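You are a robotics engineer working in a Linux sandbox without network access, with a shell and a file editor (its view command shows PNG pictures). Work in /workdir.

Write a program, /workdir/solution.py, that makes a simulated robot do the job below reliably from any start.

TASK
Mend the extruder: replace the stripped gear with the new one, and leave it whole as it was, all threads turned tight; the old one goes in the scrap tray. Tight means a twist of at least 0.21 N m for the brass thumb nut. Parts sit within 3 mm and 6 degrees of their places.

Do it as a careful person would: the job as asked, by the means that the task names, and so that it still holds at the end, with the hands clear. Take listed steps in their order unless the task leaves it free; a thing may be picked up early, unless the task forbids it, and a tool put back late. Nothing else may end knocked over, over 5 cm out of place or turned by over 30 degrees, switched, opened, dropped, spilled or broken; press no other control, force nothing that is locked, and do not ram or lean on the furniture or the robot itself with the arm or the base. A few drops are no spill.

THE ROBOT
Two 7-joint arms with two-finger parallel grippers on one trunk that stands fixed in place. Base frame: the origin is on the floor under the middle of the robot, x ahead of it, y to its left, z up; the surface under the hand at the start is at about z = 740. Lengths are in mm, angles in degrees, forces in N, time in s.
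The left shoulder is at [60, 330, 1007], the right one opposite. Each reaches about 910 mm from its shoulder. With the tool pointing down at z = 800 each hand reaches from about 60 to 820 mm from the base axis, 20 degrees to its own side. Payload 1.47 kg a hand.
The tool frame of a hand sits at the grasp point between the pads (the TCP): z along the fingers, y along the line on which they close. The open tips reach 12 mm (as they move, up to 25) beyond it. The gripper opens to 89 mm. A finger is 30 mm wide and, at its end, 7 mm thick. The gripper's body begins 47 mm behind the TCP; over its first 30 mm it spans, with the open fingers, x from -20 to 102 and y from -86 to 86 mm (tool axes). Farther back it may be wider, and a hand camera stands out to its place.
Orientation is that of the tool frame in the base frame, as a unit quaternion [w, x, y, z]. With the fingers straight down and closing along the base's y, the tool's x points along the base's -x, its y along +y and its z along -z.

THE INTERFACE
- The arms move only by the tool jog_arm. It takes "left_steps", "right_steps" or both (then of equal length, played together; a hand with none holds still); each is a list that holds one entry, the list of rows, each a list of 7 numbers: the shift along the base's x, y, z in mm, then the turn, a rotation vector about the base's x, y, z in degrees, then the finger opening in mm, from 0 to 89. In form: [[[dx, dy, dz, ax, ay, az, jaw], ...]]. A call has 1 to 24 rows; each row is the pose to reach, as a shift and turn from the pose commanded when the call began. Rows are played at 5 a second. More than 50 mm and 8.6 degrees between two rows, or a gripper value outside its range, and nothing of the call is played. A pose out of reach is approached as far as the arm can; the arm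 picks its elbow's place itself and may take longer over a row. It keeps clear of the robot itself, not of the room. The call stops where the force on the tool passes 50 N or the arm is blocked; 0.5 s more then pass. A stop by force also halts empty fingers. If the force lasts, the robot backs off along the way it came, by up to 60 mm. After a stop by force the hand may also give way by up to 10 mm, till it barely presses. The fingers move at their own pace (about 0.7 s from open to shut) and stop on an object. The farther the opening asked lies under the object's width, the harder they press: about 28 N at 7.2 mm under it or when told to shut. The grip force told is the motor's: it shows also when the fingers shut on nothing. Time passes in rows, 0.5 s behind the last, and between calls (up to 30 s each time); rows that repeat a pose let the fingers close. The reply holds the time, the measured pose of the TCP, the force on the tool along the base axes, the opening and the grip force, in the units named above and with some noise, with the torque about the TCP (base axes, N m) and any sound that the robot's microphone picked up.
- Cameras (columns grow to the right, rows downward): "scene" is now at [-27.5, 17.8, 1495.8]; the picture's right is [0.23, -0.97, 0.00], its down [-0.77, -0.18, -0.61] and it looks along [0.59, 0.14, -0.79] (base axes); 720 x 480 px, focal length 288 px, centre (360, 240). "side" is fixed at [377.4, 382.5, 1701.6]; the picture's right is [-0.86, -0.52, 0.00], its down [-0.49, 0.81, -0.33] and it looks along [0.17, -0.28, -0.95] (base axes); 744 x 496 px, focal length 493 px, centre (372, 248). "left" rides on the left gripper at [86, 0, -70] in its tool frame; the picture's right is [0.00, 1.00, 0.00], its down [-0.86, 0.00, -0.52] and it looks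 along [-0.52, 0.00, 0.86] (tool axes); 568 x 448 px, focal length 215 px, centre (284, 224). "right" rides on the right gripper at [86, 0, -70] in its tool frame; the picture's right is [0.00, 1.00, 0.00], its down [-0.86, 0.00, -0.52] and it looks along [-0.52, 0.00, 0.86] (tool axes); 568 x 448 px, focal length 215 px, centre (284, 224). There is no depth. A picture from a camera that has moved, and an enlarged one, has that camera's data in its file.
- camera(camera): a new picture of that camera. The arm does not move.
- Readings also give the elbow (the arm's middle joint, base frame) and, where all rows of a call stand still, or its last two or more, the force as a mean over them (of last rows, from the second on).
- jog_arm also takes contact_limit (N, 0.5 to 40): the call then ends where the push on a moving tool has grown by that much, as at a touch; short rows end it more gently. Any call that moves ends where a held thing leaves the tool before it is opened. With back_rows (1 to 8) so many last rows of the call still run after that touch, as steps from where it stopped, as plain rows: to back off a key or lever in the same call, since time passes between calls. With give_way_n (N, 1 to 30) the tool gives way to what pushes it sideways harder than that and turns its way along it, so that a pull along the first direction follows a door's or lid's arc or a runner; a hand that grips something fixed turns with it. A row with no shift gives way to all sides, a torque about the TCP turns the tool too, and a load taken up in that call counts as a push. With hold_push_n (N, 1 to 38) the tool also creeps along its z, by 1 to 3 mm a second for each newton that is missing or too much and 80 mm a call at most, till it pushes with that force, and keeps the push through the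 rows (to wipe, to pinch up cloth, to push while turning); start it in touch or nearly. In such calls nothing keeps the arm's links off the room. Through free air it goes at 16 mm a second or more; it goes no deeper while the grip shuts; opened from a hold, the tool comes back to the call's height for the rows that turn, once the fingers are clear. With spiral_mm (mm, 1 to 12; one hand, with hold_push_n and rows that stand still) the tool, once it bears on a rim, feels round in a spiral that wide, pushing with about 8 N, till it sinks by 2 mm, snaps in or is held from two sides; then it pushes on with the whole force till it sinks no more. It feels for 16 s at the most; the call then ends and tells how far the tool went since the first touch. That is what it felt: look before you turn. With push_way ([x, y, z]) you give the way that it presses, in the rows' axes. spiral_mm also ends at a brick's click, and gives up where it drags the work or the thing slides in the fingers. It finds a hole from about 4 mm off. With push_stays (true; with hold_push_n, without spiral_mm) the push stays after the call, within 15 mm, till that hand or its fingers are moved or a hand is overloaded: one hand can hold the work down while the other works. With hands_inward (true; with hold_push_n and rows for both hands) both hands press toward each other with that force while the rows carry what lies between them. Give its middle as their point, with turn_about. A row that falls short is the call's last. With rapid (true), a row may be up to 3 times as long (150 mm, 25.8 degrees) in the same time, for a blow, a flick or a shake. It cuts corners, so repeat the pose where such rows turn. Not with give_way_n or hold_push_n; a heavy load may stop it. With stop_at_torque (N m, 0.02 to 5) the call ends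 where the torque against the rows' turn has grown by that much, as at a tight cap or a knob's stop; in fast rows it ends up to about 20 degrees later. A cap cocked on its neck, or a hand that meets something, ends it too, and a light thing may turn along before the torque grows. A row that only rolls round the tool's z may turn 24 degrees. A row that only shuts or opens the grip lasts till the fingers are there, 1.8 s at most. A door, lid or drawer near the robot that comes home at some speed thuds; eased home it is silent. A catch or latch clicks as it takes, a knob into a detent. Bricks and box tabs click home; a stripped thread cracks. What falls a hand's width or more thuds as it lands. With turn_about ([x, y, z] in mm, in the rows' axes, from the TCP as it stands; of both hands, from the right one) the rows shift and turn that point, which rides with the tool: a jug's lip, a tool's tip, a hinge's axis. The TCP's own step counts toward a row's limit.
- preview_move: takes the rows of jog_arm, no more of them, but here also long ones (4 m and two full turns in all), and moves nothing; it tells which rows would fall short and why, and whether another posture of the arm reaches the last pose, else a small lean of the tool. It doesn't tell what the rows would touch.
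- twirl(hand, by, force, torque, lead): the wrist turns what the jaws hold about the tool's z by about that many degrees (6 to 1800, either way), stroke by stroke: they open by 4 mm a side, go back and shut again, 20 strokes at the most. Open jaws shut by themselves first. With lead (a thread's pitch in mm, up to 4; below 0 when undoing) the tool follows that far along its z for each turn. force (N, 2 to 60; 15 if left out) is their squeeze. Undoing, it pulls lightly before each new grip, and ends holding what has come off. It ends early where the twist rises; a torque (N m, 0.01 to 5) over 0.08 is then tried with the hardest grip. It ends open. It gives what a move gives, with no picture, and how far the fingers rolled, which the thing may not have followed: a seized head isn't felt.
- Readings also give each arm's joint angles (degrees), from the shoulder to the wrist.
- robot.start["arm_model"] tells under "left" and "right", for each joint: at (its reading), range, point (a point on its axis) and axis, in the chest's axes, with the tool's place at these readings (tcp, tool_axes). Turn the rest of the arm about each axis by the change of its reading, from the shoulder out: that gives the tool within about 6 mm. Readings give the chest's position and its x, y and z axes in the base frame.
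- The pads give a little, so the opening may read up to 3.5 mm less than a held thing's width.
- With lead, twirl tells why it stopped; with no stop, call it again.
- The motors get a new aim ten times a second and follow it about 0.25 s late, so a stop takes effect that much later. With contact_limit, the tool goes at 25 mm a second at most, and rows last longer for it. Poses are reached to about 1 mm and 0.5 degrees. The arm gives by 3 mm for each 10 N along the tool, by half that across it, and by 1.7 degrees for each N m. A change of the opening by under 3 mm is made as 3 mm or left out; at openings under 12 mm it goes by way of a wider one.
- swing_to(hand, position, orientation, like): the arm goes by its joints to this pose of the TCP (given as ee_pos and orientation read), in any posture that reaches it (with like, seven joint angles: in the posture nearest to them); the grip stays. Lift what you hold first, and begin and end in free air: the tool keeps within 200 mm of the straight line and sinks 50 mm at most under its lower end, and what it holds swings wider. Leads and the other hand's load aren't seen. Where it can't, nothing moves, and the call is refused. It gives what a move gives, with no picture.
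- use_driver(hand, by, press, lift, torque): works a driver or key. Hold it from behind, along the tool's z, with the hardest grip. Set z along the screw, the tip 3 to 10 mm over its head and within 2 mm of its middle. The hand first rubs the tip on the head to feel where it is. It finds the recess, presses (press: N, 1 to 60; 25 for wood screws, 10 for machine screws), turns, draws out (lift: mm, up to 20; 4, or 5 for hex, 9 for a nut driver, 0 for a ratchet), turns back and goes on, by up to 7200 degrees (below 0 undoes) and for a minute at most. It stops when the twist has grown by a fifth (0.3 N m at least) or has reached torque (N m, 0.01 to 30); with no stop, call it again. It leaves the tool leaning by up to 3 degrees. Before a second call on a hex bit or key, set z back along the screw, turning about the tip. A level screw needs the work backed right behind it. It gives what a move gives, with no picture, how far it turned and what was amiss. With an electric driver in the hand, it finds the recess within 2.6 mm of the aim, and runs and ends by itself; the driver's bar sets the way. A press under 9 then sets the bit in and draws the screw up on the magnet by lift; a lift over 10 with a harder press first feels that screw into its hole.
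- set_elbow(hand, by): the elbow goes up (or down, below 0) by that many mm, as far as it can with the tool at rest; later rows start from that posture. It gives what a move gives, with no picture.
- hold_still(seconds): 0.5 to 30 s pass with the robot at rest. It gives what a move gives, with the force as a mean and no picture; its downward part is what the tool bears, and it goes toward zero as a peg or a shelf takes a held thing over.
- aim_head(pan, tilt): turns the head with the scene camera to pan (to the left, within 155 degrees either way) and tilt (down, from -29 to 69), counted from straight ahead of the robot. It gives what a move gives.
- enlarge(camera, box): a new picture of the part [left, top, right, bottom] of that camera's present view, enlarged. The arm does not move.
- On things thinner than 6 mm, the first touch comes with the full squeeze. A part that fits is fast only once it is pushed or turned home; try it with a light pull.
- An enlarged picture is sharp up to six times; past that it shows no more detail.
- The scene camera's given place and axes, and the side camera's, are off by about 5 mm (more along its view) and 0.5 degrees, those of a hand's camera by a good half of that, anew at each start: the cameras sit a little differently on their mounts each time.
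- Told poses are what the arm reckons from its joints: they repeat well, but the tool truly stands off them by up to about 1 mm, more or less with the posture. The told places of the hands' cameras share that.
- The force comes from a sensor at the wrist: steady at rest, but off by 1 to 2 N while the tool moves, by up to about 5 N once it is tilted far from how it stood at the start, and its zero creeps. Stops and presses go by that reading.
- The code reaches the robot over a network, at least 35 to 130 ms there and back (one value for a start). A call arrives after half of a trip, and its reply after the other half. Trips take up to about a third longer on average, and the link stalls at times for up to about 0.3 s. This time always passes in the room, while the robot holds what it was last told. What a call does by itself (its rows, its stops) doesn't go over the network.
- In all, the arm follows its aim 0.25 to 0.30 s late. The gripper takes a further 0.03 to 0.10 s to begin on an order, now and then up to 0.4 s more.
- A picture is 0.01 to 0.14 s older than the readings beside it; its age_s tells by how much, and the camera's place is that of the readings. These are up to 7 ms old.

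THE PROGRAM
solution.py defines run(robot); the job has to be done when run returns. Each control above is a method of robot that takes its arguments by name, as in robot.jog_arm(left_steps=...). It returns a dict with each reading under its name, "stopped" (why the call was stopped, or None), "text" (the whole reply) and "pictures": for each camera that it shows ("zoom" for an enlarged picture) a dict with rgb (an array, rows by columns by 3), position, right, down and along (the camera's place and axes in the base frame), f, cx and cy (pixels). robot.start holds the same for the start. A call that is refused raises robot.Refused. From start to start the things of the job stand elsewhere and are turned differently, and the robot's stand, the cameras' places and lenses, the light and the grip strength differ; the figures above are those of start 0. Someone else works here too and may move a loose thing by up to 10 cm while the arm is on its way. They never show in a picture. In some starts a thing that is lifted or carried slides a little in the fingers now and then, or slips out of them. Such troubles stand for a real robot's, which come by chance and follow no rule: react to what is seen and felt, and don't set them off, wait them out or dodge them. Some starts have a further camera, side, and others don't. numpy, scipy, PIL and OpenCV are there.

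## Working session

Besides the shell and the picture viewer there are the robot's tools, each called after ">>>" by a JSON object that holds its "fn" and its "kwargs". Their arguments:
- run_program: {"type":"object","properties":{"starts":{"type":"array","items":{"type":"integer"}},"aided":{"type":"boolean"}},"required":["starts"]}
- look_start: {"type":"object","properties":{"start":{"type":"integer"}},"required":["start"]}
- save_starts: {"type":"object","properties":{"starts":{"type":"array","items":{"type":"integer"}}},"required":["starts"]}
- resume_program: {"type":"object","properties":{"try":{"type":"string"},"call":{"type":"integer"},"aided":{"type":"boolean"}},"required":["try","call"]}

Start 0 reads:
clock: 0.0
left_ee_pos: [320.7, 224.2, 1148.6]
left_orientation: [0.001, 0.001, 1.0, 0.0]
left_ft_force: [-0.2, -0.1, -0.2]
left_torque: [0.01, -0.03, 0.0]
left_finger_gap: 88.8
left_finger_force: 0.0
left_joint angles: [62.3, -40.3, -23.2, 117.5, -15.0, 100.0, -138.5]
left_elbow: [7.0, 474.9, 1262.1]
right_ee_pos: [459.4, -58.5, 1041.9]
right_orientation: [0.0, 0.001, 1.0, 0.0]
right_ft_force: [-0.1, 0.1, -0.2]
right_torque: [-0.02, -0.02, 0.0]
right_finger_gap: 88.8
right_finger_force: 0.0
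right_joint angles: [29.1, 0.7, 5.1, 103.8, 0.0, 75.5, -145.7]
right_elbow: [105.9, -298.9, 1298.9]
chest position: [0.2, 0.0, 1006.8]
chest axes: [[1.0, 0.0, 0.0], [0.0, 1.0, 0.0], [0.0, 0.0, 1.0]]
head pan, tilt: [13.4, 52.6]
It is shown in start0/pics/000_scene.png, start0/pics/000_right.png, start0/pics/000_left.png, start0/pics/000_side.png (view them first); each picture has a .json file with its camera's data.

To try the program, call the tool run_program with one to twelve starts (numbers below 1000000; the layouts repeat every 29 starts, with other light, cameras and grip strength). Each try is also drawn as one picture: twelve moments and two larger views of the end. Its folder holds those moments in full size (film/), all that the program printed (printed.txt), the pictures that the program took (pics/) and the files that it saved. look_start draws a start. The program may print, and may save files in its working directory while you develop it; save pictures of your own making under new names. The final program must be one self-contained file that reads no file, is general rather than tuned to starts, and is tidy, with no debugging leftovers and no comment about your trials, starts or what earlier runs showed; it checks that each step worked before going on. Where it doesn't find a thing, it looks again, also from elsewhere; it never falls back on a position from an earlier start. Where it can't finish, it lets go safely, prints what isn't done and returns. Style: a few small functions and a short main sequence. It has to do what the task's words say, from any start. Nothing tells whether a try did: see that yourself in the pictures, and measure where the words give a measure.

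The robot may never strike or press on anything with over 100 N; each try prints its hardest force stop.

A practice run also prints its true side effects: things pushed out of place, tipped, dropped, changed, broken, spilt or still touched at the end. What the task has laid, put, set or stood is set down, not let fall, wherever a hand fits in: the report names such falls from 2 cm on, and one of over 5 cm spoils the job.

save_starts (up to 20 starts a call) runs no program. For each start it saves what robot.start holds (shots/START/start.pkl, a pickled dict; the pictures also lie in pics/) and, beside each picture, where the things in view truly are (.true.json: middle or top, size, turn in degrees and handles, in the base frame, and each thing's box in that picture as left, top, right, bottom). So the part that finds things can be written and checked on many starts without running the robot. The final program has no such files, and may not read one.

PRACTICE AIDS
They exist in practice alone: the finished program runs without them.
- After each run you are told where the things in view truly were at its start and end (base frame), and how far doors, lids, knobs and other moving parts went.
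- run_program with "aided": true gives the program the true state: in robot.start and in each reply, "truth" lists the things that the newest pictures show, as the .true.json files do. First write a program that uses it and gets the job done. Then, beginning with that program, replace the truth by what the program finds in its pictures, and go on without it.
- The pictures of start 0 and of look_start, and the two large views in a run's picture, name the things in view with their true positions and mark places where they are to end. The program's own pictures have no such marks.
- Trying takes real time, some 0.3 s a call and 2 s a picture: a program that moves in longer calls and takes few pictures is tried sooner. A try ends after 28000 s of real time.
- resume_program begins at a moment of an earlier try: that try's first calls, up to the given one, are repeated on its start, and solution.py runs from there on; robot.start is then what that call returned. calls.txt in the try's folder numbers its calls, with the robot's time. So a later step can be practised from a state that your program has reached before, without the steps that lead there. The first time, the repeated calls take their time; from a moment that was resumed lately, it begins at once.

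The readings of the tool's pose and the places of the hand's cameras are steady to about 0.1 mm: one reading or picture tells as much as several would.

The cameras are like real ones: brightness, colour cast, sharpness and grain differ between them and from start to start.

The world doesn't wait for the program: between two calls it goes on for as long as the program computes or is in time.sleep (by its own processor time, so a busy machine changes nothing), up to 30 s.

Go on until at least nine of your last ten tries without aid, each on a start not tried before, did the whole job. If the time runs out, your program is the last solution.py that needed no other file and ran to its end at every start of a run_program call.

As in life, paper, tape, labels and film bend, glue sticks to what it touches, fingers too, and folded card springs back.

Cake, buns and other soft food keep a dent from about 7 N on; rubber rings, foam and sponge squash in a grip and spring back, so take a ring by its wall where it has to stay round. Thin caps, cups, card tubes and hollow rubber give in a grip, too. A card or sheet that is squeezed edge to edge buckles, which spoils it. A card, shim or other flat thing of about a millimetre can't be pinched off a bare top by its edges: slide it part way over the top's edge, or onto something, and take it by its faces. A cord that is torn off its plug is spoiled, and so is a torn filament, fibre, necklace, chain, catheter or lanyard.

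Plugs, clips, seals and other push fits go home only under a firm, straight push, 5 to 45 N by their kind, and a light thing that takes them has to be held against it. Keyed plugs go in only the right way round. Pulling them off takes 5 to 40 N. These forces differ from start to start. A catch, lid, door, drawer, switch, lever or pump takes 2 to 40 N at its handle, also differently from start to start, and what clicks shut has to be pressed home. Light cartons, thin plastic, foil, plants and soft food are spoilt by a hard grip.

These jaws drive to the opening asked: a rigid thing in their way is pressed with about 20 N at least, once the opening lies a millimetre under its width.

```bash
cd /workdir; ls -laR . | head -50; for f in start0/pics/*.json; do echo $f; cat $f; echo; done
```

```text
.:
total 16
drwxr-xr-x  4 agent agent 4096 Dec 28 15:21 .
drwxr-xr-x 22 root  root  4096 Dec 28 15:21 ..
drwxr-xr-x  2 agent agent 4096 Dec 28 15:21 pics
drwxr-xr-x  3 agent agent 4096 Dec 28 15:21 start0

./pics:
total 8
drwxr-xr-x 2 agent agent 4096 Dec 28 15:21 .
drwxr-xr-x 4 agent agent 4096 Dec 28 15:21 ..

./start0:
total 12
drwxr-xr-x 3 agent agent 4096 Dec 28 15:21 .
drwxr-xr-x 4 agent agent 4096 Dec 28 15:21 ..
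drwxr-xr-x 2 agent agent 4096 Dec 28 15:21 pics

./start0/pics:
total 1628
drwxr-xr-x 2 agent agent   4096 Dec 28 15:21 .
drwxr-xr-x 3 agent agent   4096 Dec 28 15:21 ..
-rw-r--r-- 1 agent agent    193 Jan  1  1970 000_left.json
-rw-r--r-- 1 agent agent 321629 Jan  1  1970 000_left.png
-rw-r--r-- 1 agent agent    194 Jan  1  1970 000_right.json
-rw-r--r-- 1 agent agent 370023 Jan  1  1970 000_right.png
-rw-r--r-- 1 agent agent    195 Jan  1  1970 000_scene.json
-rw-r--r-- 1 agent agent 451910 Jan  1  1970 000_scene.png
-rw-r--r-- 1 agent agent    197 Jan  1  1970 000_side.json
-rw-r--r-- 1 agent agent 488606 Jan  1  1970 000_side.png
start0/pics/000_left.json
{"position": [234.2, 224.4, 1219.4], "right": [-0.0011, 1.0, 0.0005], "down": [0.8549, 0.0007, 0.5188], "along": [0.5188, 0.0011, -0.8549], "f": 214.9, "cx": 284.0, "cy": 224.0, "age_s": 0.041}
start0/pics/000_right.json
{"position": [373.0, -58.6, 1112.7], "right": [-0.0002, 1.0, 0.0015], "down": [0.8558, -0.0005, 0.5173], "along": [0.5173, 0.0013, -0.8558], "f": 214.9, "cx": 284.0, "cy": 224.0, "age_s": 0.025}
start0/pics/000_scene.json
{"position": [-27.5, 17.8, 1495.8], "right": [0.2325, -0.9726, 0.0], "down": [-0.7728, -0.1848, -0.6071], "along": [0.5904, 0.1412, -0.7946], "f": 287.5, "cx": 360.0, "cy": 240.0, "age_s": 0.025}
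start0/pics/000_side.json
{"position": [377.4, 382.5, 1701.6], "right": [-0.8571, -0.5152, 0.0], "down": [-0.4869, 0.8101, -0.3266], "along": [0.1682, -0.2799, -0.9452], "f": 493.3, "cx": 372.0, "cy": 248.0, "age_s": 0.053}
```

View /workdir/start0/pics/000_scene.png

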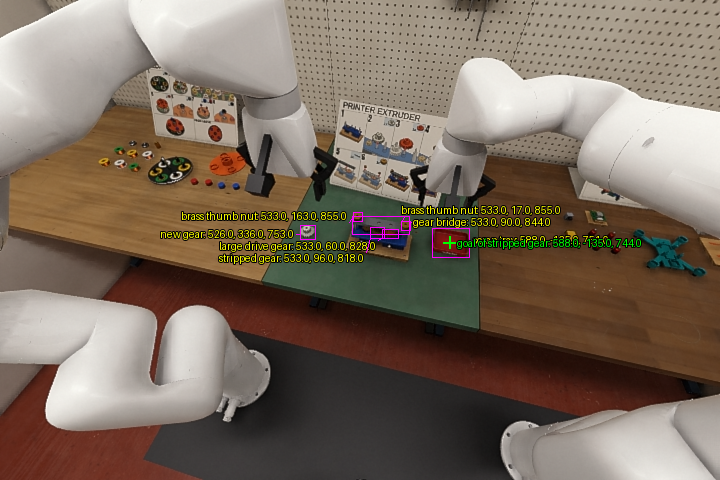

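View /workdir/start0/pics/000_right.png

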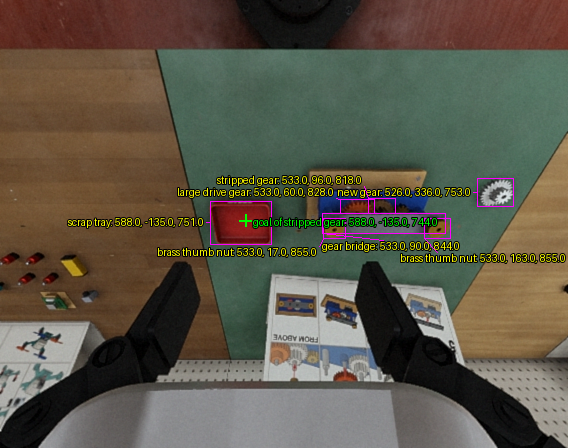

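View /workdir/start0/pics/000_left.png

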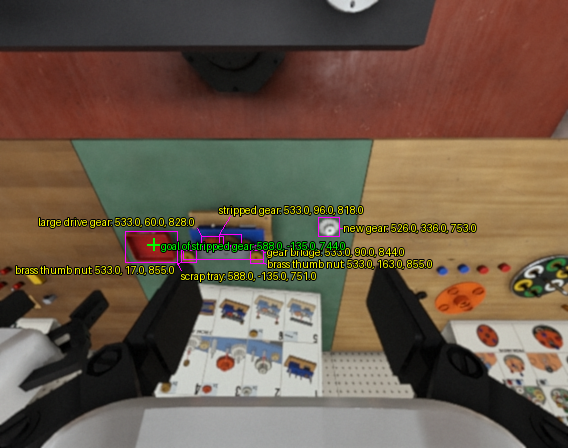

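View /workdir/start0/pics/000_side.png

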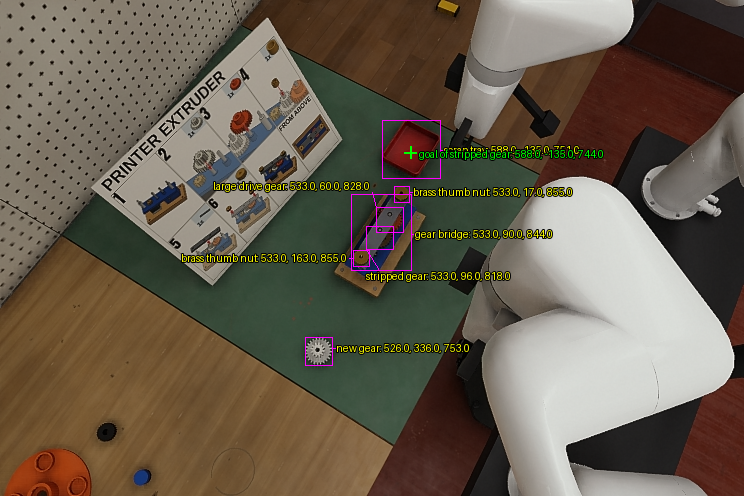

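>>> {"fn": "save_starts", "kwargs": {"starts": [0,1,2,3,4,5,6,7,8,9,10,11]}}

```text
shots/0: start.pkl, pics/000_scene.true.json, pics/000_right.true.json, pics/000_left.true.json, pics/000_side.true.json
shots/1: start.pkl, pics/000_scene.true.json, pics/000_right.true.json, pics/000_left.true.json, pics/000_side.true.json
shots/2: start.pkl, pics/000_scene.true.json, pics/000_right.true.json, pics/000_left.true.json, pics/000_side.true.json
shots/3: start.pkl, pics/000_scene.true.json, pics/000_right.true.json, pics/000_left.true.json, pics/000_side.true.json
shots/4: start.pkl, pics/000_scene.true.json, pics/000_right.true.json, pics/000_left.true.json, pics/000_side.true.json
shots/5: start.pkl, pics/000_scene.true.json, pics/000_right.true.json, pics/000_left.true.json, pics/000_side.true.json
shots/6: start.pkl, pics/000_scene.true.json, pics/000_right.true.json, pics/000_left.true.json, pics/000_side.true.json
shots/7: start.pkl, pics/000_scene.true.json, pics/000_right.true.json, pics/000_left.true.json, pics/000_side.true.json
shots/8: start.pkl, pics/000_scene.true.json, pics/000_right.true.json, pics/000_left.true.json, pics/000_side.true.json
shots/9: start.pkl, pics/000_scene.true.json, pics/000_right.true.json, pics/000_left.true.json, pics/000_side.true.json
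shots/10: start.pkl, pics/000_scene.true.json, pics/000_right.true.json, pics/000_left.true.json, pics/000_side.true.json
shots/11: start.pkl, pics/000_scene.true.json, pics/000_right.true.json, pics/000_left.true.json, pics/000_side.true.json
```

```bash
cd /workdir; nproc; free -g; python3 -c "import cv2, scipy, numpy, sys; print(cv2.__version__, scipy.__version__, numpy.__version__, sys.version)"; pip list 2>/dev/null
```

```text
2
               total        used        free      shared  buff/cache   available
Mem:               3           0           3           0           0           3
Swap:              0           0           0
4.12.0 1.16.1 2.3.5 3.13.15 (main, Aug  5 2026, 12:25:43) [GCC 15.3.0]
```

```bash
cd /workdir; cat shots/0/pics/000_scene.true.json; echo; python3 -c "
import pickle
d=pickle.load(open('shots/0/start.pkl','rb'))
for k,v in d.items():
    if k=='pictures': 
        for c,p in v.items(): print(c,{a:(b if a!='rgb' else b.shape) for a,b in p.items()})
    else: print(k,repr(v))
"
```

```text
{"time_s": 0.0, "things": [{"name": "new gear", "centre": [526.0, 336.0, 753.0], "size": [51.0, 51.0, 26.0], "yaw": -160.0, "tilt": 0, "foot_top_z": [740.0, 766.0], "box": [300, 225, 315, 239]}, {"name": "large drive gear", "centre": [533.0, 60.0, 828.0], "size": [51.0, 51.0, 22.0], "yaw": -90.0, "tilt": 0, "foot_top_z": [817.0, 839.0], "box": [382, 229, 398, 238]}, {"name": "gear bridge", "centre": [533.0, 90.0, 844.0], "size": [172.0, 30.0, 8.0], "yaw": -90.0, "tilt": 0, "foot_top_z": [840.0, 848.0], "box": [352, 216, 409, 234]}, {"name": "brass thumb nut", "centre": [533.0, 163.0, 855.0], "size": [28.0, 28.0, 15.0], "yaw": -90.0, "tilt": 0, "foot_top_z": [848.0, 863.0], "box": [353, 212, 362, 221]}, {"name": "brass thumb nut", "centre": [533.0, 17.0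, 855.0], "size": [28.0, 28.0, 15.0], "yaw": -90.0, "tilt": 0, "foot_top_z": [848.0, 863.0], "box": [401, 221, 410, 230]}, {"name": "stripped gear", "centre": [533.0, 96.0, 818.0], "size": [51.0, 51.0, 26.0], "yaw": -90.0, "tilt": 0, "foot_top_z": [805.0, 831.0], "box": [370, 227, 384, 238]}, {"name": "scrap tray", "top": [588.0, -135.0, 744.0], "size": [100.0, 80.0], "yaw": -90.0}, {"name": "scrap tray", "centre": [588.0, -135.0, 751.0], "size": [110.0, 90.0, 22.0], "yaw": -90.0, "tilt": 0, "foot_top_z": [740.0, 762.0], "box": [432, 228, 469, 257]}]}
stopped None
text 'clock: 0.0\nleft_ee_pos: [320.7, 224.2, 1148.6]\nleft_orientation: [0.001, 0.001, 1.0, 0.0]\nleft_ft_force: [-0.2, -0.1, -0.2]\nleft_torque: [0.01, -0.03, 0.0]\nleft_finger_gap: 88.8\nleft_finger_force: 0.0\nleft_joint angles: [62.3, -40.3, -23.2, 117.5, -15.0, 100.0, -138.5]\nleft_elbow: [7.0, 474.9, 1262.1]\nright_ee_pos: [459.4, -58.5, 1041.9]\nright_orientation: [0.0, 0.001, 1.0, 0.0]\nright_ft_force: [-0.1, 0.1, -0.2]\nright_torque: [-0.02, -0.02, 0.0]\nright_finger_gap: 88.8\nright_finger_force: 0.0\nright_joint angles: [29.1, 0.7, 5.1, 103.8, 0.0, 75.5, -145.7]\nright_elbow: [105.9, -298.9, 1298.9]\nchest position: [0.2, 0.0, 1006.8]\nchest axes: [[1.0, 0.0, 0.0], [0.0, 1.0, 0.0], [0.0, 0.0, 1.0]]\nhead pan, tilt: [13.4, 52.6]'
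clock 0.0
left_ee_pos [320.7, 224.2, 1148.6]
left_orientation [0.001, 0.001, 1.0, 0.0]
left_ft_force [-0.2, -0.1, -0.2]
left_torque [0.01, -0.03, 0.0]
left_finger_gap 88.8
left_finger_force 0.0
left_joint angles [62.3, -40.3, -23.2, 117.5, -15.0, 100.0, -138.5]
left_elbow [7.0, 474.9, 1262.1]
right_ee_pos [459.4, -58.5, 1041.9]
right_orientation [0.0, 0.001, 1.0, 0.0]
right_ft_force [-0.1, 0.1, -0.2]
right_torque [-0.02, -0.02, 0.0]
right_finger_gap 88.8
right_finger_force 0.0
right_joint angles [29.1, 0.7, 5.1, 103.8, 0.0, 75.5, -145.7]
right_elbow [105.9, -298.9, 1298.9]
chest position [0.2, 0.0, 1006.8]
chest axes [[1.0, 0.0, 0.0], [0.0, 1.0, 0.0], [0.0, 0.0, 1.0]]
head pan, tilt [13.4, 52.6]
scene {'position': array([ -27.5,   17.8, 1495.8]), 'right': array([ 0.2325, -0.9726,  0.    ]), 'down': array([-0.7728, -0.1848, -0.6071]), 'along': array([ 0.5904,  0.1412, -0.7946]), 'f': 287.5, 'cx': 360.0, 'cy': 240.0, 'age_s': 0.025, 'rgb': (480, 720, 3)}
right {'position': array([ 373. ,  -58.6, 1112.7]), 'right': array([-2.0e-04,  1.0e+00,  1.5e-03]), 'down': array([ 8.558e-01, -5.000e-04,  5.173e-01]), 'along': array([ 0.5173,  0.0013, -0.8558]), 'f': 214.9, 'cx': 284.0, 'cy': 224.0, 'age_s': 0.025, 'rgb': (448, 568, 3)}
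left {'position': array([ 234.2,  224.4, 1219.4]), 'right': array([-1.1e-03,  1.0e+00,  5.0e-04]), 'down': array([8.549e-01, 7.000e-04, 5.188e-01]), 'along': array([ 0.5188,  0.0011, -0.8549]), 'f': 214.9, 'cx': 284.0, 'cy': 224.0, 'age_s': 0.041, 'rgb': (448, 568, 3)}
side {'position': array([ 377.4,  382.5, 1701.6]), 'right': array([-0.8571, -0.5152,  0.    ]), 'down': array([-0.4869,  0.8101, -0.3266]), 'along': array([ 0.1682, -0.2799, -0.9452]), 'f': 493.3, 'cx': 372.0, 'cy': 248.0, 'age_s': 0.053, 'rgb': (496, 744, 3)}
arm_model {'left': {'at': [62.29, -40.25, -23.18, 117.5, -15.0, 99.96, -138.54], 'range': [[-175.0, 175.0], [-116.0, 118.0], [-175.0, 175.0], [-3.0, 181.0], [-175.0, 175.0], [-95.0, 178.0], [-175.0, 175.0]], 'point': [[60.0, 330.0, 0.0], [60.0, 330.0, 0.0], [-28.0, 497.6, 223.6], [7.4, 474.6, 254.8], [263.4, 274.7, 388.3], [263.4, 274.7, 388.3], [320.5, 224.3, 291.4]], 'axis': [[0.0, 0.0, -1.0], [0.8853, 0.465, 0.0], [0.3004, -0.5721, -0.7632], [0.6741, 0.6934, -0.2544], [-0.7372, 0.6527, -0.1745], [0.6628, 0.7488, 0.0005], [-0.0015, 0.0007, 1.0]], 'slides': [False, False, False, False, False, False, False], 'tcp': [320.7, 224.2, 141.6], 'tool_axes': [[-1.0, 0.0009, -0.0015], [0.0009, 1.0, -0.0007], [0.0015, -0.0007, -1.0]]}, 'right': {'at': [29.09, 0.66, 5.15, 103.83, -0.03, 75.5, -145.67], 'range': [[-175.0, 175.0], [-116.0, 118.0], [-175.0, 175.0], [-3.0, 181.0], [-175.0, 175.0], [-95.0, 178.0], [-175.0, 175.0]], 'point': [[60.0, -330.0, 0.0], [60.0, -330.0, 0.0], [63.0, -328.4, 293.0], [106.4, -298.8, 292.4], [396.5, -101.3, 281.7], [396.5, -101.3, 281.7], [459.3, -58.5, 184.7]], 'axis': [[0.0, 0.0, 1.0], [-0.4861, 0.8739, 0.0], [0.0101, 0.0056, 0.9999], [-0.5626, 0.8267, 0.001], [0.8003, 0.5449, -0.2502], [-0.5627, 0.8266, 0.0005], [-0.0001, 0.0005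, -1.0]], 'slides': [False, False, False, False, False, False, False], 'tcp': [459.3, -58.5, 34.9], 'tool_axes': [[-1.0, 0.0015, 0.0001], [0.0015, 1.0, 0.0005], [-0.0001, 0.0005, -1.0]]}}
```

>>> {"fn": "save_starts", "kwargs": {"starts": [12,13,14,15,16,17,18,19,20,21,22,23,24,25,26,27,28]}}

```text
shots/12: start.pkl, pics/000_scene.true.json, pics/000_right.true.json, pics/000_left.true.json, pics/000_side.true.json
shots/13: start.pkl, pics/000_scene.true.json, pics/000_right.true.json, pics/000_left.true.json, pics/000_side.true.json
shots/14: start.pkl, pics/000_scene.true.json, pics/000_right.true.json, pics/000_left.true.json, pics/000_side.true.json
shots/15: start.pkl, pics/000_scene.true.json, pics/000_right.true.json, pics/000_left.true.json, pics/000_side.true.json
shots/16: start.pkl, pics/000_scene.true.json, pics/000_right.true.json, pics/000_left.true.json, pics/000_side.true.json
shots/17: start.pkl, pics/000_scene.true.json, pics/000_right.true.json, pics/000_left.true.json, pics/000_side.true.json
shots/18: start.pkl, pics/000_scene.true.json, pics/000_right.true.json, pics/000_left.true.json, pics/000_side.true.json
shots/19: start.pkl, pics/000_scene.true.json, pics/000_right.true.json, pics/000_left.true.json, pics/000_side.true.json
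shots/20: start.pkl, pics/000_scene.true.json, pics/000_right.true.json, pics/000_left.true.json, pics/000_side.true.json
shots/21: start.pkl, pics/000_scene.true.json, pics/000_right.true.json, pics/000_left.true.json, pics/000_side.true.json
shots/22: start.pkl, pics/000_scene.true.json, pics/000_right.true.json, pics/000_left.true.json, pics/000_side.true.json
shots/23: start.pkl, pics/000_scene.true.json, pics/000_right.true.json, pics/000_left.true.json, pics/000_side.true.json
shots/24: start.pkl, pics/000_scene.true.json, pics/000_right.true.json, pics/000_left.true.json, pics/000_side.true.json
shots/25: start.pkl, pics/000_scene.true.json, pics/000_right.true.json, pics/000_left.true.json, pics/000_side.true.json
shots/26: start.pkl, pics/000_scene.true.json, pics/000_right.true.json, pics/000_left.true.json, pics/000_side.true.json
shots/27: start.pkl, pics/000_scene.true.json, pics/000_right.true.json, pics/000_left.true.json, pics/000_side.true.json
shots/28: start.pkl, pics/000_scene.true.json, pics/000_right.true.json, pics/000_left.true.json, pics/000_side.true.json
```

```bash
cd /workdir; cat > /tmp/sum.py <<'E'
import pickle,json,glob
for s in range(29):
    d=pickle.load(open(f'shots/{s}/start.pkl','rb'))
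    T={}
    for f in glob.glob(f'shots/{s}/pics/*.true.json'):
        for t in json.load(open(f))['things']:
            if 'centre' in t: T[(t['name'],tuple(t['centre']))]=t
    print('---',s,d['left_ee_pos'],d['right_ee_pos'],d['head pan, tilt'],list(d['pictures']), d['chest position'], [round(p['f']) for p in d['pictures'].values()])
    for k,t in sorted(T.items()): print('   ',t['name'],t['centre'],t['size'],t['yaw'],t['tilt'],t['foot_top_z'])
E
python3 /tmp/sum.py
```

```text
--- 0 [320.7, 224.2, 1148.6] [459.4, -58.5, 1041.9] [13.4, 52.6] ['scene', 'right', 'left', 'side'] [0.2, 0.0, 1006.8] [288, 215, 215, 493]
    brass thumb nut [533.0, 17.0, 855.0] [28.0, 28.0, 15.0] -90.0 0 [848.0, 863.0]
    brass thumb nut [533.0, 163.0, 855.0] [28.0, 28.0, 15.0] -90.0 0 [848.0, 863.0]
    gear bridge [533.0, 90.0, 844.0] [172.0, 30.0, 8.0] -90.0 0 [840.0, 848.0]
    large drive gear [533.0, 60.0, 828.0] [51.0, 51.0, 22.0] -90.0 0 [817.0, 839.0]
    new gear [526.0, 336.0, 753.0] [51.0, 51.0, 26.0] -160.0 0 [740.0, 766.0]
    scrap tray [588.0, -135.0, 751.0] [110.0, 90.0, 22.0] -90.0 0 [740.0, 762.0]
    stripped gear [533.0, 96.0, 818.0] [51.0, 51.0, 26.0] -90.0 0 [805.0, 831.0]
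--- 1 [407.6, 218.2, 1038.5] [383.9, -76.7, 1126.5] [-4.7, 54.3] ['scene', 'right', 'left', 'side'] [-0.2, 0.1, 1007.1] [312, 215, 215, 681]
    brass thumb nut [583.0, 17.0, 855.0] [28.0, 28.0, 15.0] -90.0 0 [848.0, 863.0]
    brass thumb nut [583.0, 163.0, 855.0] [28.0, 28.0, 15.0] -90.0 0 [848.0, 863.0]
    gear bridge [583.0, 90.0, 844.0] [172.0, 30.0, 8.0] -90.0 0 [840.0, 848.0]
    large drive gear [583.0, 59.0, 828.0] [51.0, 51.0, 22.0] -90.0 0 [817.0, 839.0]
    new gear [443.0, 126.0, 753.0] [51.0, 51.0, 26.0] 79.0 0 [740.0, 766.0]
    stripped gear [583.0, 96.0, 818.0] [51.0, 51.0, 26.0] -90.0 0 [805.0, 831.0]
--- 2 [355.2, 163.5, 1098.3] [371.1, -127.5, 1071.5] [-4.4, 51.8] ['scene', 'right', 'left', 'side'] [-0.1, -0.1, 1007.0] [339, 215, 215, 580]
    brass thumb nut [533.0, -133.0, 855.0] [28.0, 28.0, 15.0] -90.0 0 [848.0, 863.0]
    brass thumb nut [533.0, 13.0, 855.0] [28.0, 28.0, 15.0] -90.0 0 [848.0, 863.0]
    gear bridge [533.0, -60.0, 844.0] [172.0, 30.0, 8.0] -90.0 0 [840.0, 848.0]
    large drive gear [533.0, -91.0, 828.0] [51.0, 51.0, 22.0] -90.0 0 [817.0, 839.0]
    new gear [574.0, 180.0, 753.0] [51.0, 51.0, 26.0] 58.0 0 [740.0, 766.0]
    scrap tray [653.0, -20.0, 751.0] [110.0, 90.0, 22.0] 54.0 0 [740.0, 762.0]
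    stripped gear [533.0, -54.0, 818.0] [51.0, 51.0, 26.0] -90.0 0 [805.0, 831.0]
--- 3 [358.6, 158.1, 1133.0] [367.5, -134.1, 1078.4] [3.4, 51.4] ['scene', 'right', 'left', 'side'] [-0.0, -0.1, 1007.1] [307, 215, 215, 574]
    brass thumb nut [583.0, -33.0, 855.0] [28.0, 28.0, 15.0] -90.0 0 [848.0, 863.0]
    brass thumb nut [583.0, 113.0, 855.0] [28.0, 28.0, 15.0] -90.0 0 [848.0, 863.0]
    gear bridge [583.0, 40.0, 844.0] [172.0, 30.0, 8.0] -90.0 0 [840.0, 848.0]
    large drive gear [583.0, 9.0, 828.0] [51.0, 51.0, 22.0] -90.0 0 [817.0, 839.0]
    new gear [469.0, 119.0, 753.0] [51.0, 51.0, 26.0] -159.0 0 [740.0, 766.0]
    scrap tray [638.0, -185.0, 751.0] [110.0, 90.0, 22.0] -90.0 0 [740.0, 762.0]
    stripped gear [583.0, 46.0, 818.0] [51.0, 51.0, 26.0] -90.0 0 [805.0, 831.0]
--- 4 [391.8, 245.8, 1089.6] [372.6, -119.3, 1115.7] [13.4, 36.7] ['scene', 'right', 'left', 'side'] [-0.1, 0.0, 1007.1] [316, 215, 215, 575]
    brass thumb nut [583.0, 17.0, 855.0] [28.0, 28.0, 15.0] -90.0 0 [848.0, 863.0]
    brass thumb nut [583.0, 163.0, 855.0] [28.0, 28.0, 15.0] -90.0 0 [848.0, 863.0]
    gear bridge [583.0, 90.0, 844.0] [172.0, 30.0, 8.0] -90.0 0 [840.0, 848.0]
    large drive gear [583.0, 59.0, 828.0] [51.0, 51.0, 22.0] -90.0 0 [817.0, 839.0]
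    new gear [704.0, 195.0, 753.0] [51.0, 51.0, 26.0] -117.0 0 [740.0, 766.0]
    stripped gear [583.0, 96.0, 818.0] [51.0, 51.0, 26.0] -90.0 0 [805.0, 831.0]
--- 5 [375.7, 110.5, 1143.5] [402.3, -229.0, 1062.7] [-0.4, 46.2] ['scene', 'right', 'left', 'side'] [-0.1, 0.1, 1007.2] [280, 215, 215, 667]
    brass thumb nut [683.0, -133.0, 855.0] [28.0, 28.0, 15.0] -90.0 0 [848.0, 863.0]
    brass thumb nut [683.0, 13.0, 855.0] [28.0, 28.0, 15.0] -90.0 0 [848.0, 863.0]
    gear bridge [683.0, -60.0, 844.0] [172.0, 30.0, 8.0] -90.0 0 [840.0, 848.0]
    large drive gear [683.0, -91.0, 828.0] [51.0, 51.0, 22.0] -90.0 0 [817.0, 839.0]
    new gear [633.0, 104.0, 753.0] [51.0, 51.0, 26.0] -78.0 0 [740.0, 766.0]
    stripped gear [683.0, -54.0, 818.0] [51.0, 51.0, 26.0] -90.0 0 [805.0, 831.0]
--- 6 [382.6, 82.3, 1091.8] [337.6, -199.2, 1122.5] [-11.5, 55.7] ['scene', 'right', 'left', 'side'] [-0.1, 0.1, 1006.9] [326, 215, 215, 580]
    brass thumb nut [483.0, -133.0, 855.0] [28.0, 28.0, 15.0] -90.0 0 [848.0, 863.0]
    brass thumb nut [483.0, 13.0, 855.0] [28.0, 28.0, 15.0] -90.0 0 [848.0, 863.0]
    gear bridge [483.0, -60.0, 844.0] [172.0, 30.0, 8.0] -90.0 0 [840.0, 848.0]
    large drive gear [483.0, -90.0, 828.0] [51.0, 51.0, 22.0] -90.0 0 [817.0, 839.0]
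    new gear [415.0, 90.0, 753.0] [51.0, 51.0, 26.0] -86.0 0 [740.0, 766.0]
    scrap tray [454.0, -227.0, 751.0] [110.0, 90.0, 22.0] -32.0 0 [740.0, 762.0]
    stripped gear [483.0, -54.0, 818.0] [51.0, 51.0, 26.0] -90.0 0 [805.0, 831.0]
--- 7 [359.6, 155.3, 1130.1] [354.5, -165.8, 1116.8] [-4.3, 53.1] ['scene', 'right', 'left', 'side'] [0.1, -0.0, 1007.3] [290, 215, 215, 681]
    brass thumb nut [533.0, -33.0, 855.0] [28.0, 28.0, 15.0] -90.0 0 [848.0, 863.0]
    brass thumb nut [533.0, 113.0, 855.0] [28.0, 28.0, 15.0] -90.0 0 [848.0, 863.0]
    gear bridge [533.0, 40.0, 844.0] [172.0, 30.0, 8.0] -90.0 0 [840.0, 848.0]
    large drive gear [533.0, 10.0, 828.0] [51.0, 51.0, 22.0] -90.0 0 [817.0, 839.0]
    new gear [450.0, -96.0, 753.0] [51.0, 51.0, 26.0] -89.0 0 [740.0, 766.0]
    scrap tray [588.0, -185.0, 751.0] [110.0, 90.0, 22.0] -90.0 0 [740.0, 762.0]
    stripped gear [533.0, 46.0, 818.0] [51.0, 51.0, 26.0] -90.0 0 [805.0, 831.0]
--- 8 [366.1, 137.5, 1123.0] [443.4, -221.5, 1080.8] [-13.5, 48.9] ['scene', 'right', 'left', 'side'] [-0.1, 0.1, 1007.3] [287, 215, 215, 625]
    brass thumb nut [583.0, -83.0, 855.0] [28.0, 28.0, 15.0] -90.0 0 [848.0, 863.0]
    brass thumb nut [583.0, 63.0, 855.0] [28.0, 28.0, 15.0] -90.0 0 [848.0, 863.0]
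    gear bridge [583.0, -10.0, 844.0] [172.0, 30.0, 8.0] -90.0 0 [840.0, 848.0]
    large drive gear [583.0, -41.0, 828.0] [51.0, 51.0, 22.0] -90.0 0 [817.0, 839.0]
    new gear [715.0, 63.0, 753.0] [51.0, 51.0, 26.0] 59.0 0 [740.0, 766.0]
    scrap tray [638.0, -235.0, 751.0] [110.0, 90.0, 22.0] -90.0 0 [740.0, 762.0]
    stripped gear [583.0, -4.0, 818.0] [51.0, 51.0, 26.0] -90.0 0 [805.0, 831.0]
--- 9 [343.8, 187.4, 1113.0] [472.5, -134.8, 1055.9] [-0.6, 49.8] ['scene', 'right', 'left', 'side'] [-0.1, 0.0, 1007.0] [362, 215, 215, 595]
    brass thumb nut [633.0, 17.0, 855.0] [28.0, 28.0, 15.0] -90.0 0 [848.0, 863.0]
    brass thumb nut [633.0, 163.0, 855.0] [28.0, 28.0, 15.0] -90.0 0 [848.0, 863.0]
    gear bridge [633.0, 90.0, 844.0] [172.0, 30.0, 8.0] -90.0 0 [840.0, 848.0]
    large drive gear [633.0, 59.0, 828.0] [51.0, 51.0, 22.0] -90.0 0 [817.0, 839.0]
    new gear [524.0, 117.0, 753.0] [51.0, 51.0, 26.0] -92.0 0 [740.0, 766.0]
    scrap tray [688.0, -135.0, 751.0] [110.0, 90.0, 22.0] -90.0 0 [740.0, 762.0]
    stripped gear [633.0, 96.0, 818.0] [51.0, 51.0, 26.0] -90.0 0 [805.0, 831.0]
--- 10 [390.5, 247.7, 1109.9] [372.7, -119.8, 1139.4] [-0.6, 50.5] ['scene', 'right', 'left', 'side'] [-0.0, -0.1, 1006.8] [355, 215, 215, 681]
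    brass thumb nut [633.0, -33.0, 855.0] [28.0, 28.0, 15.0] -90.0 0 [848.0, 863.0]
    brass thumb nut [633.0, 113.0, 855.0] [28.0, 28.0, 15.0] -90.0 0 [848.0, 863.0]
    gear bridge [633.0, 40.0, 844.0] [172.0, 30.0, 8.0] -90.0 0 [840.0, 848.0]
    large drive gear [633.0, 9.0, 828.0] [51.0, 51.0, 22.0] -90.0 0 [817.0, 839.0]
    new gear [538.0, 259.0, 753.0] [51.0, 51.0, 26.0] -142.0 0 [740.0, 766.0]
    stripped gear [633.0, 46.0, 818.0] [51.0, 51.0, 26.0] -90.0 0 [805.0, 831.0]
--- 11 [352.3, 170.5, 1109.6] [377.9, -103.1, 1090.1] [4.8, 44.6] ['scene', 'right', 'left', 'side'] [-0.0, 0.1, 1007.2] [351, 215, 215, 681]
    brass thumb nut [683.0, 17.0, 855.0] [28.0, 28.0, 15.0] -90.0 0 [848.0, 863.0]
    brass thumb nut [683.0, 163.0, 855.0] [28.0, 28.0, 15.0] -90.0 0 [848.0, 863.0]
    gear bridge [683.0, 90.0, 844.0] [172.0, 30.0, 8.0] -90.0 0 [840.0, 848.0]
    large drive gear [683.0, 59.0, 828.0] [51.0, 51.0, 22.0] -90.0 0 [817.0, 839.0]
    new gear [806.0, -3.0, 753.0] [51.0, 51.0, 26.0] 102.0 0 [740.0, 766.0]
    stripped gear [683.0, 96.0, 818.0] [51.0, 51.0, 26.0] -90.0 0 [805.0, 831.0]
--- 12 [373.3, 274.0, 1111.5] [388.1, -53.4, 1086.0] [3.7, 55.6] ['scene', 'right', 'left', 'side'] [0.0, -0.1, 1006.9] [305, 215, 215, 501]
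    brass thumb nut [533.0, 17.0, 855.0] [28.0, 28.0, 15.0] -90.0 0 [848.0, 863.0]
    brass thumb nut [533.0, 163.0, 855.0] [28.0, 28.0, 15.0] -90.0 0 [848.0, 863.0]
    gear bridge [533.0, 90.0, 844.0] [172.0, 30.0, 8.0] -90.0 0 [840.0, 848.0]
    large drive gear [533.0, 59.0, 828.0] [51.0, 51.0, 22.0] -90.0 0 [817.0, 839.0]
    new gear [378.0, 255.0, 753.0] [51.0, 51.0, 26.0] -165.0 0 [740.0, 766.0]
    scrap tray [530.0, -82.0, 751.0] [110.0, 90.0, 22.0] 99.0 0 [740.0, 762.0]
    stripped gear [533.0, 96.0, 818.0] [51.0, 51.0, 26.0] -90.0 0 [805.0, 831.0]
--- 13 [364.7, 142.5, 1102.2] [358.6, -156.6, 1088.9] [-9.7, 54.0] ['scene', 'right', 'left', 'side'] [0.0, 0.1, 1007.0] [311, 215, 215, 646]
    brass thumb nut [533.0, -83.0, 855.0] [28.0, 28.0, 15.0] -90.0 0 [848.0, 863.0]
    brass thumb nut [533.0, 63.0, 855.0] [28.0, 28.0, 15.0] -90.0 0 [848.0, 863.0]
    gear bridge [533.0, -10.0, 844.0] [172.0, 30.0, 8.0] -90.0 0 [840.0, 848.0]
    large drive gear [533.0, -41.0, 828.0] [51.0, 51.0, 22.0] -90.0 0 [817.0, 839.0]
    new gear [530.0, 171.0, 753.0] [51.0, 51.0, 26.0] 172.0 0 [740.0, 766.0]
    scrap tray [487.0, -167.0, 751.0] [110.0, 90.0, 22.0] 10.0 0 [740.0, 762.0]
    stripped gear [533.0, -4.0, 818.0] [51.0, 51.0, 26.0] -90.0 0 [805.0, 831.0]
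--- 14 [401.1, 231.9, 1074.8] [371.8, -122.5, 1072.1] [8.3, 49.1] ['scene', 'right', 'left', 'side'] [-0.2, 0.0, 1007.0] [348, 215, 215, 681]
    brass thumb nut [633.0, -33.0, 855.0] [28.0, 28.0, 15.0] -90.0 0 [848.0, 863.0]
    brass thumb nut [633.0, 113.0, 855.0] [28.0, 28.0, 15.0] -90.0 0 [848.0, 863.0]
    gear bridge [633.0, 40.0, 844.0] [172.0, 30.0, 8.0] -90.0 0 [840.0, 848.0]
    large drive gear [633.0, 9.0, 828.0] [51.0, 51.0, 22.0] -90.0 0 [817.0, 839.0]
    new gear [593.0, 241.0, 753.0] [51.0, 51.0, 26.0] -117.0 0 [740.0, 766.0]
    scrap tray [605.0, -133.0, 751.0] [110.0, 90.0, 22.0] -118.0 0 [740.0, 762.0]
    stripped gear [633.0, 46.0, 818.0] [51.0, 51.0, 26.0] -90.0 0 [805.0, 831.0]
--- 15 [443.7, 131.7, 1063.7] [340.9, -193.7, 1122.2] [-13.7, 50.8] ['scene', 'right', 'left', 'side'] [0.0, -0.0, 1006.9] [362, 215, 215, 681]
    brass thumb nut [533.0, -83.0, 855.0] [28.0, 28.0, 15.0] -90.0 0 [848.0, 863.0]
    brass thumb nut [533.0, 63.0, 855.0] [28.0, 28.0, 15.0] -90.0 0 [848.0, 863.0]
    gear bridge [533.0, -10.0, 844.0] [172.0, 30.0, 8.0] -90.0 0 [840.0, 848.0]
    large drive gear [533.0, -41.0, 828.0] [51.0, 51.0, 22.0] -90.0 0 [817.0, 839.0]
    new gear [551.0, -137.0, 753.0] [51.0, 51.0, 26.0] 89.0 0 [740.0, 766.0]
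    stripped gear [533.0, -4.0, 818.0] [51.0, 51.0, 26.0] -90.0 0 [805.0, 831.0]
--- 16 [392.7, 245.7, 1093.8] [454.5, -87.3, 1047.5] [1.6, 48.8] ['scene', 'right', 'left', 'side'] [-0.0, 0.1, 1006.9] [347, 215, 215, 562]
    brass thumb nut [533.0, 17.0, 855.0] [28.0, 28.0, 15.0] -90.0 0 [848.0, 863.0]
    brass thumb nut [533.0, 163.0, 855.0] [28.0, 28.0, 15.0] -90.0 0 [848.0, 863.0]
    gear bridge [533.0, 90.0, 844.0] [172.0, 30.0, 8.0] -90.0 0 [840.0, 848.0]
    large drive gear [533.0, 59.0, 828.0] [51.0, 51.0, 22.0] -90.0 0 [817.0, 839.0]
    new gear [658.0, 174.0, 753.0] [51.0, 51.0, 26.0] -109.0 0 [740.0, 766.0]
    scrap tray [588.0, -135.0, 751.0] [110.0, 90.0, 22.0] -90.0 0 [740.0, 762.0]
    stripped gear [533.0, 96.0, 818.0] [51.0, 51.0, 26.0] -90.0 0 [805.0, 831.0]
--- 17 [432.9, 164.8, 1049.4] [369.1, -129.9, 1142.2] [-7.2, 45.2] ['scene', 'right', 'left', 'side'] [0.2, -0.2, 1007.1] [345, 215, 215, 567]
    brass thumb nut [633.0, -83.0, 855.0] [28.0, 28.0, 15.0] -90.0 0 [848.0, 863.0]
    brass thumb nut [633.0, 63.0, 855.0] [28.0, 28.0, 15.0] -90.0 0 [848.0, 863.0]
    gear bridge [633.0, -10.0, 844.0] [172.0, 30.0, 8.0] -90.0 0 [840.0, 848.0]
    large drive gear [633.0, -41.0, 828.0] [51.0, 51.0, 22.0] -90.0 0 [817.0, 839.0]
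    new gear [768.0, 98.0, 753.0] [51.0, 51.0, 26.0] -156.0 0 [740.0, 766.0]
    stripped gear [633.0, -4.0, 818.0] [51.0, 51.0, 26.0] -90.0 0 [805.0, 831.0]
--- 18 [385.1, 70.3, 1110.7] [338.9, -195.3, 1122.5] [-9.4, 47.4] ['scene', 'right', 'left', 'side'] [0.0, -0.0, 1007.0] [372, 215, 215, 636]
    brass thumb nut [583.0, -133.0, 855.0] [28.0, 28.0, 15.0] -90.0 0 [848.0, 863.0]
    brass thumb nut [583.0, 13.0, 855.0] [28.0, 28.0, 15.0] -90.0 0 [848.0, 863.0]
    gear bridge [583.0, -60.0, 844.0] [172.0, 30.0, 8.0] -90.0 0 [840.0, 848.0]
    large drive gear [583.0, -91.0, 828.0] [51.0, 51.0, 22.0] -90.0 0 [817.0, 839.0]
    new gear [700.0, 31.0, 753.0] [51.0, 51.0, 26.0] -175.0 0 [740.0, 766.0]
    stripped gear [583.0, -54.0, 818.0] [51.0, 51.0, 26.0] -90.0 0 [805.0, 831.0]
--- 19 [364.2, 143.1, 1080.3] [429.3, -173.2, 1061.0] [-0.9, 51.1] ['scene', 'right', 'left', 'side'] [-0.0, 0.0, 1007.0] [351, 215, 215, 681]
    brass thumb nut [583.0, -33.0, 855.0] [28.0, 28.0, 15.0] -90.0 0 [848.0, 863.0]
    brass thumb nut [583.0, 113.0, 855.0] [28.0, 28.0, 15.0] -90.0 0 [848.0, 863.0]
    gear bridge [583.0, 40.0, 844.0] [172.0, 30.0, 8.0] -90.0 0 [840.0, 848.0]
    large drive gear [583.0, 9.0, 828.0] [51.0, 51.0, 22.0] -90.0 0 [817.0, 839.0]
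    new gear [493.0, 79.0, 753.0] [51.0, 51.0, 26.0] 139.0 0 [740.0, 766.0]
    scrap tray [638.0, -185.0, 751.0] [110.0, 90.0, 22.0] -90.0 0 [740.0, 762.0]
    stripped gear [583.0, 46.0, 818.0] [51.0, 51.0, 26.0] -90.0 0 [805.0, 831.0]
--- 20 [405.7, 222.7, 1094.6] [382.7, -83.5, 1108.1] [8.0, 54.0] ['scene', 'right', 'left', 'side'] [-0.1, 0.0, 1007.0] [278, 215, 215, 569]
    brass thumb nut [483.0, -33.0, 855.0] [28.0, 28.0, 15.0] -90.0 0 [848.0, 863.0]
    brass thumb nut [483.0, 113.0, 855.0] [28.0, 28.0, 15.0] -90.0 0 [848.0, 863.0]
    gear bridge [483.0, 40.0, 844.0] [172.0, 30.0, 8.0] -90.0 0 [840.0, 848.0]
    large drive gear [483.0, 10.0, 828.0] [51.0, 51.0, 22.0] -90.0 0 [817.0, 839.0]
    new gear [401.0, 255.0, 753.0] [51.0, 51.0, 26.0] -148.0 0 [740.0, 766.0]
    scrap tray [538.0, -185.0, 751.0] [110.0, 90.0, 22.0] -90.0 0 [740.0, 762.0]
    stripped gear [483.0, 46.0, 818.0] [51.0, 51.0, 26.0] -90.0 0 [805.0, 831.0]
--- 21 [433.1, 162.9, 1051.0] [368.5, -132.3, 1143.7] [-6.8, 54.6] ['scene', 'right', 'left', 'side'] [0.1, 0.1, 1007.2] [287, 215, 215, 644]
    brass thumb nut [533.0, -33.0, 855.0] [28.0, 28.0, 15.0] -90.0 0 [848.0, 863.0]
    brass thumb nut [533.0, 113.0, 855.0] [28.0, 28.0, 15.0] -90.0 0 [848.0, 863.0]
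    gear bridge [533.0, 40.0, 844.0] [172.0, 30.0, 8.0] -90.0 0 [840.0, 848.0]
    large drive gear [533.0, 9.0, 828.0] [51.0, 51.0, 22.0] -90.0 0 [817.0, 839.0]
    new gear [420.0, 61.0, 753.0] [51.0, 51.0, 26.0] -133.0 0 [740.0, 766.0]
    stripped gear [533.0, 46.0, 818.0] [51.0, 51.0, 26.0] -90.0 0 [805.0, 831.0]
--- 22 [420.0, 194.4, 1044.5] [427.1, -178.3, 1038.5] [-4.8, 51.0] ['scene', 'right', 'left', 'side'] [-0.0, 0.1, 1007.0] [331, 215, 215, 681]
    brass thumb nut [633.0, 17.0, 855.0] [28.0, 28.0, 15.0] -90.0 0 [848.0, 863.0]
    brass thumb nut [633.0, 163.0, 855.0] [28.0, 28.0, 15.0] -90.0 0 [848.0, 863.0]
    gear bridge [633.0, 90.0, 844.0] [172.0, 30.0, 8.0] -90.0 0 [840.0, 848.0]
    large drive gear [633.0, 59.0, 828.0] [51.0, 51.0, 22.0] -90.0 0 [817.0, 839.0]
    new gear [507.0, 80.0, 753.0] [51.0, 51.0, 26.0] -167.0 0 [740.0, 766.0]
    scrap tray [688.0, -135.0, 751.0] [110.0, 90.0, 22.0] -90.0 0 [740.0, 762.0]
    stripped gear [633.0, 96.0, 818.0] [51.0, 51.0, 26.0] -90.0 0 [805.0, 831.0]
--- 23 [359.5, 155.6, 1137.9] [371.8, -124.9, 1115.7] [0.4, 47.5] ['scene', 'right', 'left', 'side'] [0.1, -0.1, 1006.9] [286, 215, 215, 646]
    brass thumb nut [583.0, -83.0, 855.0] [28.0, 28.0, 15.0] -90.0 0 [848.0, 863.0]
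    brass thumb nut [583.0, 63.0, 855.0] [28.0, 28.0, 15.0] -90.0 0 [848.0, 863.0]
    gear bridge [583.0, -10.0, 844.0] [172.0, 30.0, 8.0] -90.0 0 [840.0, 848.0]
    large drive gear [583.0, -41.0, 828.0] [51.0, 51.0, 22.0] -90.0 0 [817.0, 839.0]
    new gear [646.0, 219.0, 753.0] [51.0, 51.0, 26.0] -29.0 0 [740.0, 766.0]
    stripped gear [583.0, -4.0, 818.0] [51.0, 51.0, 26.0] -90.0 0 [805.0, 831.0]
--- 24 [330.1, 210.4, 1142.8] [459.7, -55.1, 1136.1] [11.8, 49.6] ['scene', 'right', 'left', 'side'] [0.3, 0.1, 1006.9] [303, 215, 215, 681]
    brass thumb nut [583.0, 17.0, 855.0] [28.0, 28.0, 15.0] -90.0 0 [848.0, 863.0]
    brass thumb nut [583.0, 163.0, 855.0] [28.0, 28.0, 15.0] -90.0 0 [848.0, 863.0]
    gear bridge [583.0, 90.0, 844.0] [172.0, 30.0, 8.0] -90.0 0 [840.0, 848.0]
    large drive gear [583.0, 59.0, 828.0] [51.0, 51.0, 22.0] -90.0 0 [817.0, 839.0]
    new gear [515.0, 326.0, 753.0] [51.0, 51.0, 26.0] -177.0 0 [740.0, 766.0]
    scrap tray [598.0, -72.0, 751.0] [110.0, 90.0, 22.0] -100.0 0 [740.0, 762.0]
    stripped gear [583.0, 96.0, 818.0] [51.0, 51.0, 26.0] -90.0 0 [805.0, 831.0]
--- 25 [380.5, 90.9, 1102.1] [425.0, -184.6, 1040.4] [-6.2, 45.0] ['scene', 'right', 'left', 'side'] [-0.0, 0.1, 1007.0] [364, 215, 215, 678]
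    brass thumb nut [633.0, -83.0, 855.0] [28.0, 28.0, 15.0] -90.0 0 [848.0, 863.0]
    brass thumb nut [633.0, 63.0, 855.0] [28.0, 28.0, 15.0] -90.0 0 [848.0, 863.0]
    gear bridge [633.0, -10.0, 844.0] [172.0, 30.0, 8.0] -90.0 0 [840.0, 848.0]
    large drive gear [633.0, -41.0, 828.0] [51.0, 51.0, 22.0] -90.0 0 [817.0, 839.0]
    new gear [753.0, -78.0, 753.0] [51.0, 51.0, 26.0] 161.0 0 [740.0, 766.0]
    scrap tray [688.0, -235.0, 751.0] [110.0, 90.0, 22.0] -90.0 0 [740.0, 762.0]
    stripped gear [633.0, -4.0, 818.0] [51.0, 51.0, 26.0] -90.0 0 [805.0, 831.0]
--- 26 [422.8, 188.1, 1082.5] [363.5, -145.2, 1083.6] [-0.8, 54.0] ['scene', 'right', 'left', 'side'] [-0.1, 0.1, 1007.1] [325, 215, 215, 578]
    brass thumb nut [533.0, -83.0, 855.0] [28.0, 28.0, 15.0] -90.0 0 [848.0, 863.0]
    brass thumb nut [533.0, 63.0, 855.0] [28.0, 28.0, 15.0] -90.0 0 [848.0, 863.0]
    gear bridge [533.0, -10.0, 844.0] [172.0, 30.0, 8.0] -90.0 0 [840.0, 848.0]
    large drive gear [533.0, -41.0, 828.0] [51.0, 51.0, 22.0] -90.0 0 [817.0, 839.0]
    new gear [426.0, 10.0, 753.0] [51.0, 51.0, 26.0] -96.0 0 [740.0, 766.0]
    scrap tray [588.0, -235.0, 751.0] [110.0, 90.0, 22.0] -90.0 0 [740.0, 762.0]
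    stripped gear [533.0, -4.0, 818.0] [51.0, 51.0, 26.0] -90.0 0 [805.0, 831.0]
--- 27 [397.6, 236.6, 1051.8] [379.1, -96.6, 1137.0] [2.1, 48.0] ['scene', 'right', 'left', 'side'] [-0.0, -0.1, 1007.2] [287, 215, 215, 674]
    brass thumb nut [633.0, -83.0, 855.0] [28.0, 28.0, 15.0] -90.0 0 [848.0, 863.0]
    brass thumb nut [633.0, 63.0, 855.0] [28.0, 28.0, 15.0] -90.0 0 [848.0, 863.0]
    gear bridge [633.0, -10.0, 844.0] [172.0, 30.0, 8.0] -90.0 0 [840.0, 848.0]
    large drive gear [633.0, -40.0, 828.0] [51.0, 51.0, 22.0] -90.0 0 [817.0, 839.0]
    new gear [627.0, 219.0, 753.0] [51.0, 51.0, 26.0] 25.0 0 [740.0, 766.0]
    stripped gear [633.0, -4.0, 818.0] [51.0, 51.0, 26.0] -90.0 0 [805.0, 831.0]
--- 28 [357.6, 159.6, 1108.7] [368.2, -133.8, 1138.0] [10.5, 39.3] ['scene', 'right', 'left', 'side'] [-0.0, -0.2, 1007.0] [278, 215, 215, 603]
    brass thumb nut [583.0, -33.0, 855.0] [28.0, 28.0, 15.0] -90.0 0 [848.0, 863.0]
    brass thumb nut [583.0, 113.0, 855.0] [28.0, 28.0, 15.0] -90.0 0 [848.0, 863.0]
    gear bridge [583.0, 40.0, 844.0] [172.0, 30.0, 8.0] -90.0 0 [840.0, 848.0]
    large drive gear [583.0, 9.0, 828.0] [51.0, 51.0, 22.0] -90.0 0 [817.0, 839.0]
    new gear [585.0, 209.0, 753.0] [51.0, 51.0, 26.0] -36.0 0 [740.0, 766.0]
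    stripped gear [583.0, 46.0, 818.0] [51.0, 51.0, 26.0] -90.0 0 [805.0, 831.0]
```

```bash
cd /workdir; mkdir -p mine; cat > /tmp/mont.py <<'E'
import pickle,sys,numpy as np,cv2
cam=sys.argv[1]; ss=[int(a) for a in sys.argv[3:]]
ims=[]
for s in ss:
    d=pickle.load(open(f'shots/{s}/start.pkl','rb'))
    im=d['pictures'][cam]['rgb'][:,:,::-1].copy()
    cv2.putText(im,str(s),(5,25),0,0.9,(0,255,255),2)
    ims.append(im)
while len(ims)%3: ims.append(ims[0]*0)
M=np.vstack([np.hstack(ims[i:i+3]) for i in range(0,len(ims),3)])
cv2.imwrite(sys.argv[2],M)
E
python3 /tmp/mont.py scene mine/m_scene.png 0 1 2 3 4 5 6 7 8; python3 /tmp/mont.py right mine/m_right.png 0 1 2 3 4 5 6 7 8
cat > solution.py <<'E'
import numpy as np
def run(robot):
    s=robot.start
    for b in ([300,80,470,230],[280,190,480,290]):
        r=robot.enlarge(camera='scene',box=b)
        print(r['text']); print({k:(v if k!='rgb' else v.shape) for k,v in r['pictures']['zoom'].items()})
    r=robot.enlarge(camera='side',box=[80,10,350,290])
    r=robot.enlarge(camera='side',box=[320,170,450,310])
    r=robot.enlarge(camera='right',box=[290,150,470,260])
    print({k:(v if k!='rgb' else v.shape) for k,v in r['pictures']['zoom'].items()})
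    r=robot.enlarge(camera='right',box=[460,160,530,220])
    print({k:(v if k!='rgb' else v.shape) for k,v in r['pictures']['zoom'].items()})
    r=robot.jog_arm(right_steps=[[[-20*i,15*i,-15*i,0,0,0,89] for i in range(1,7)]])
    print(r['text'], list(r['pictures']), list(r))
    r=robot.enlarge(camera='right',box=[200,150,500,380])
E
```

```text
(no output)
```

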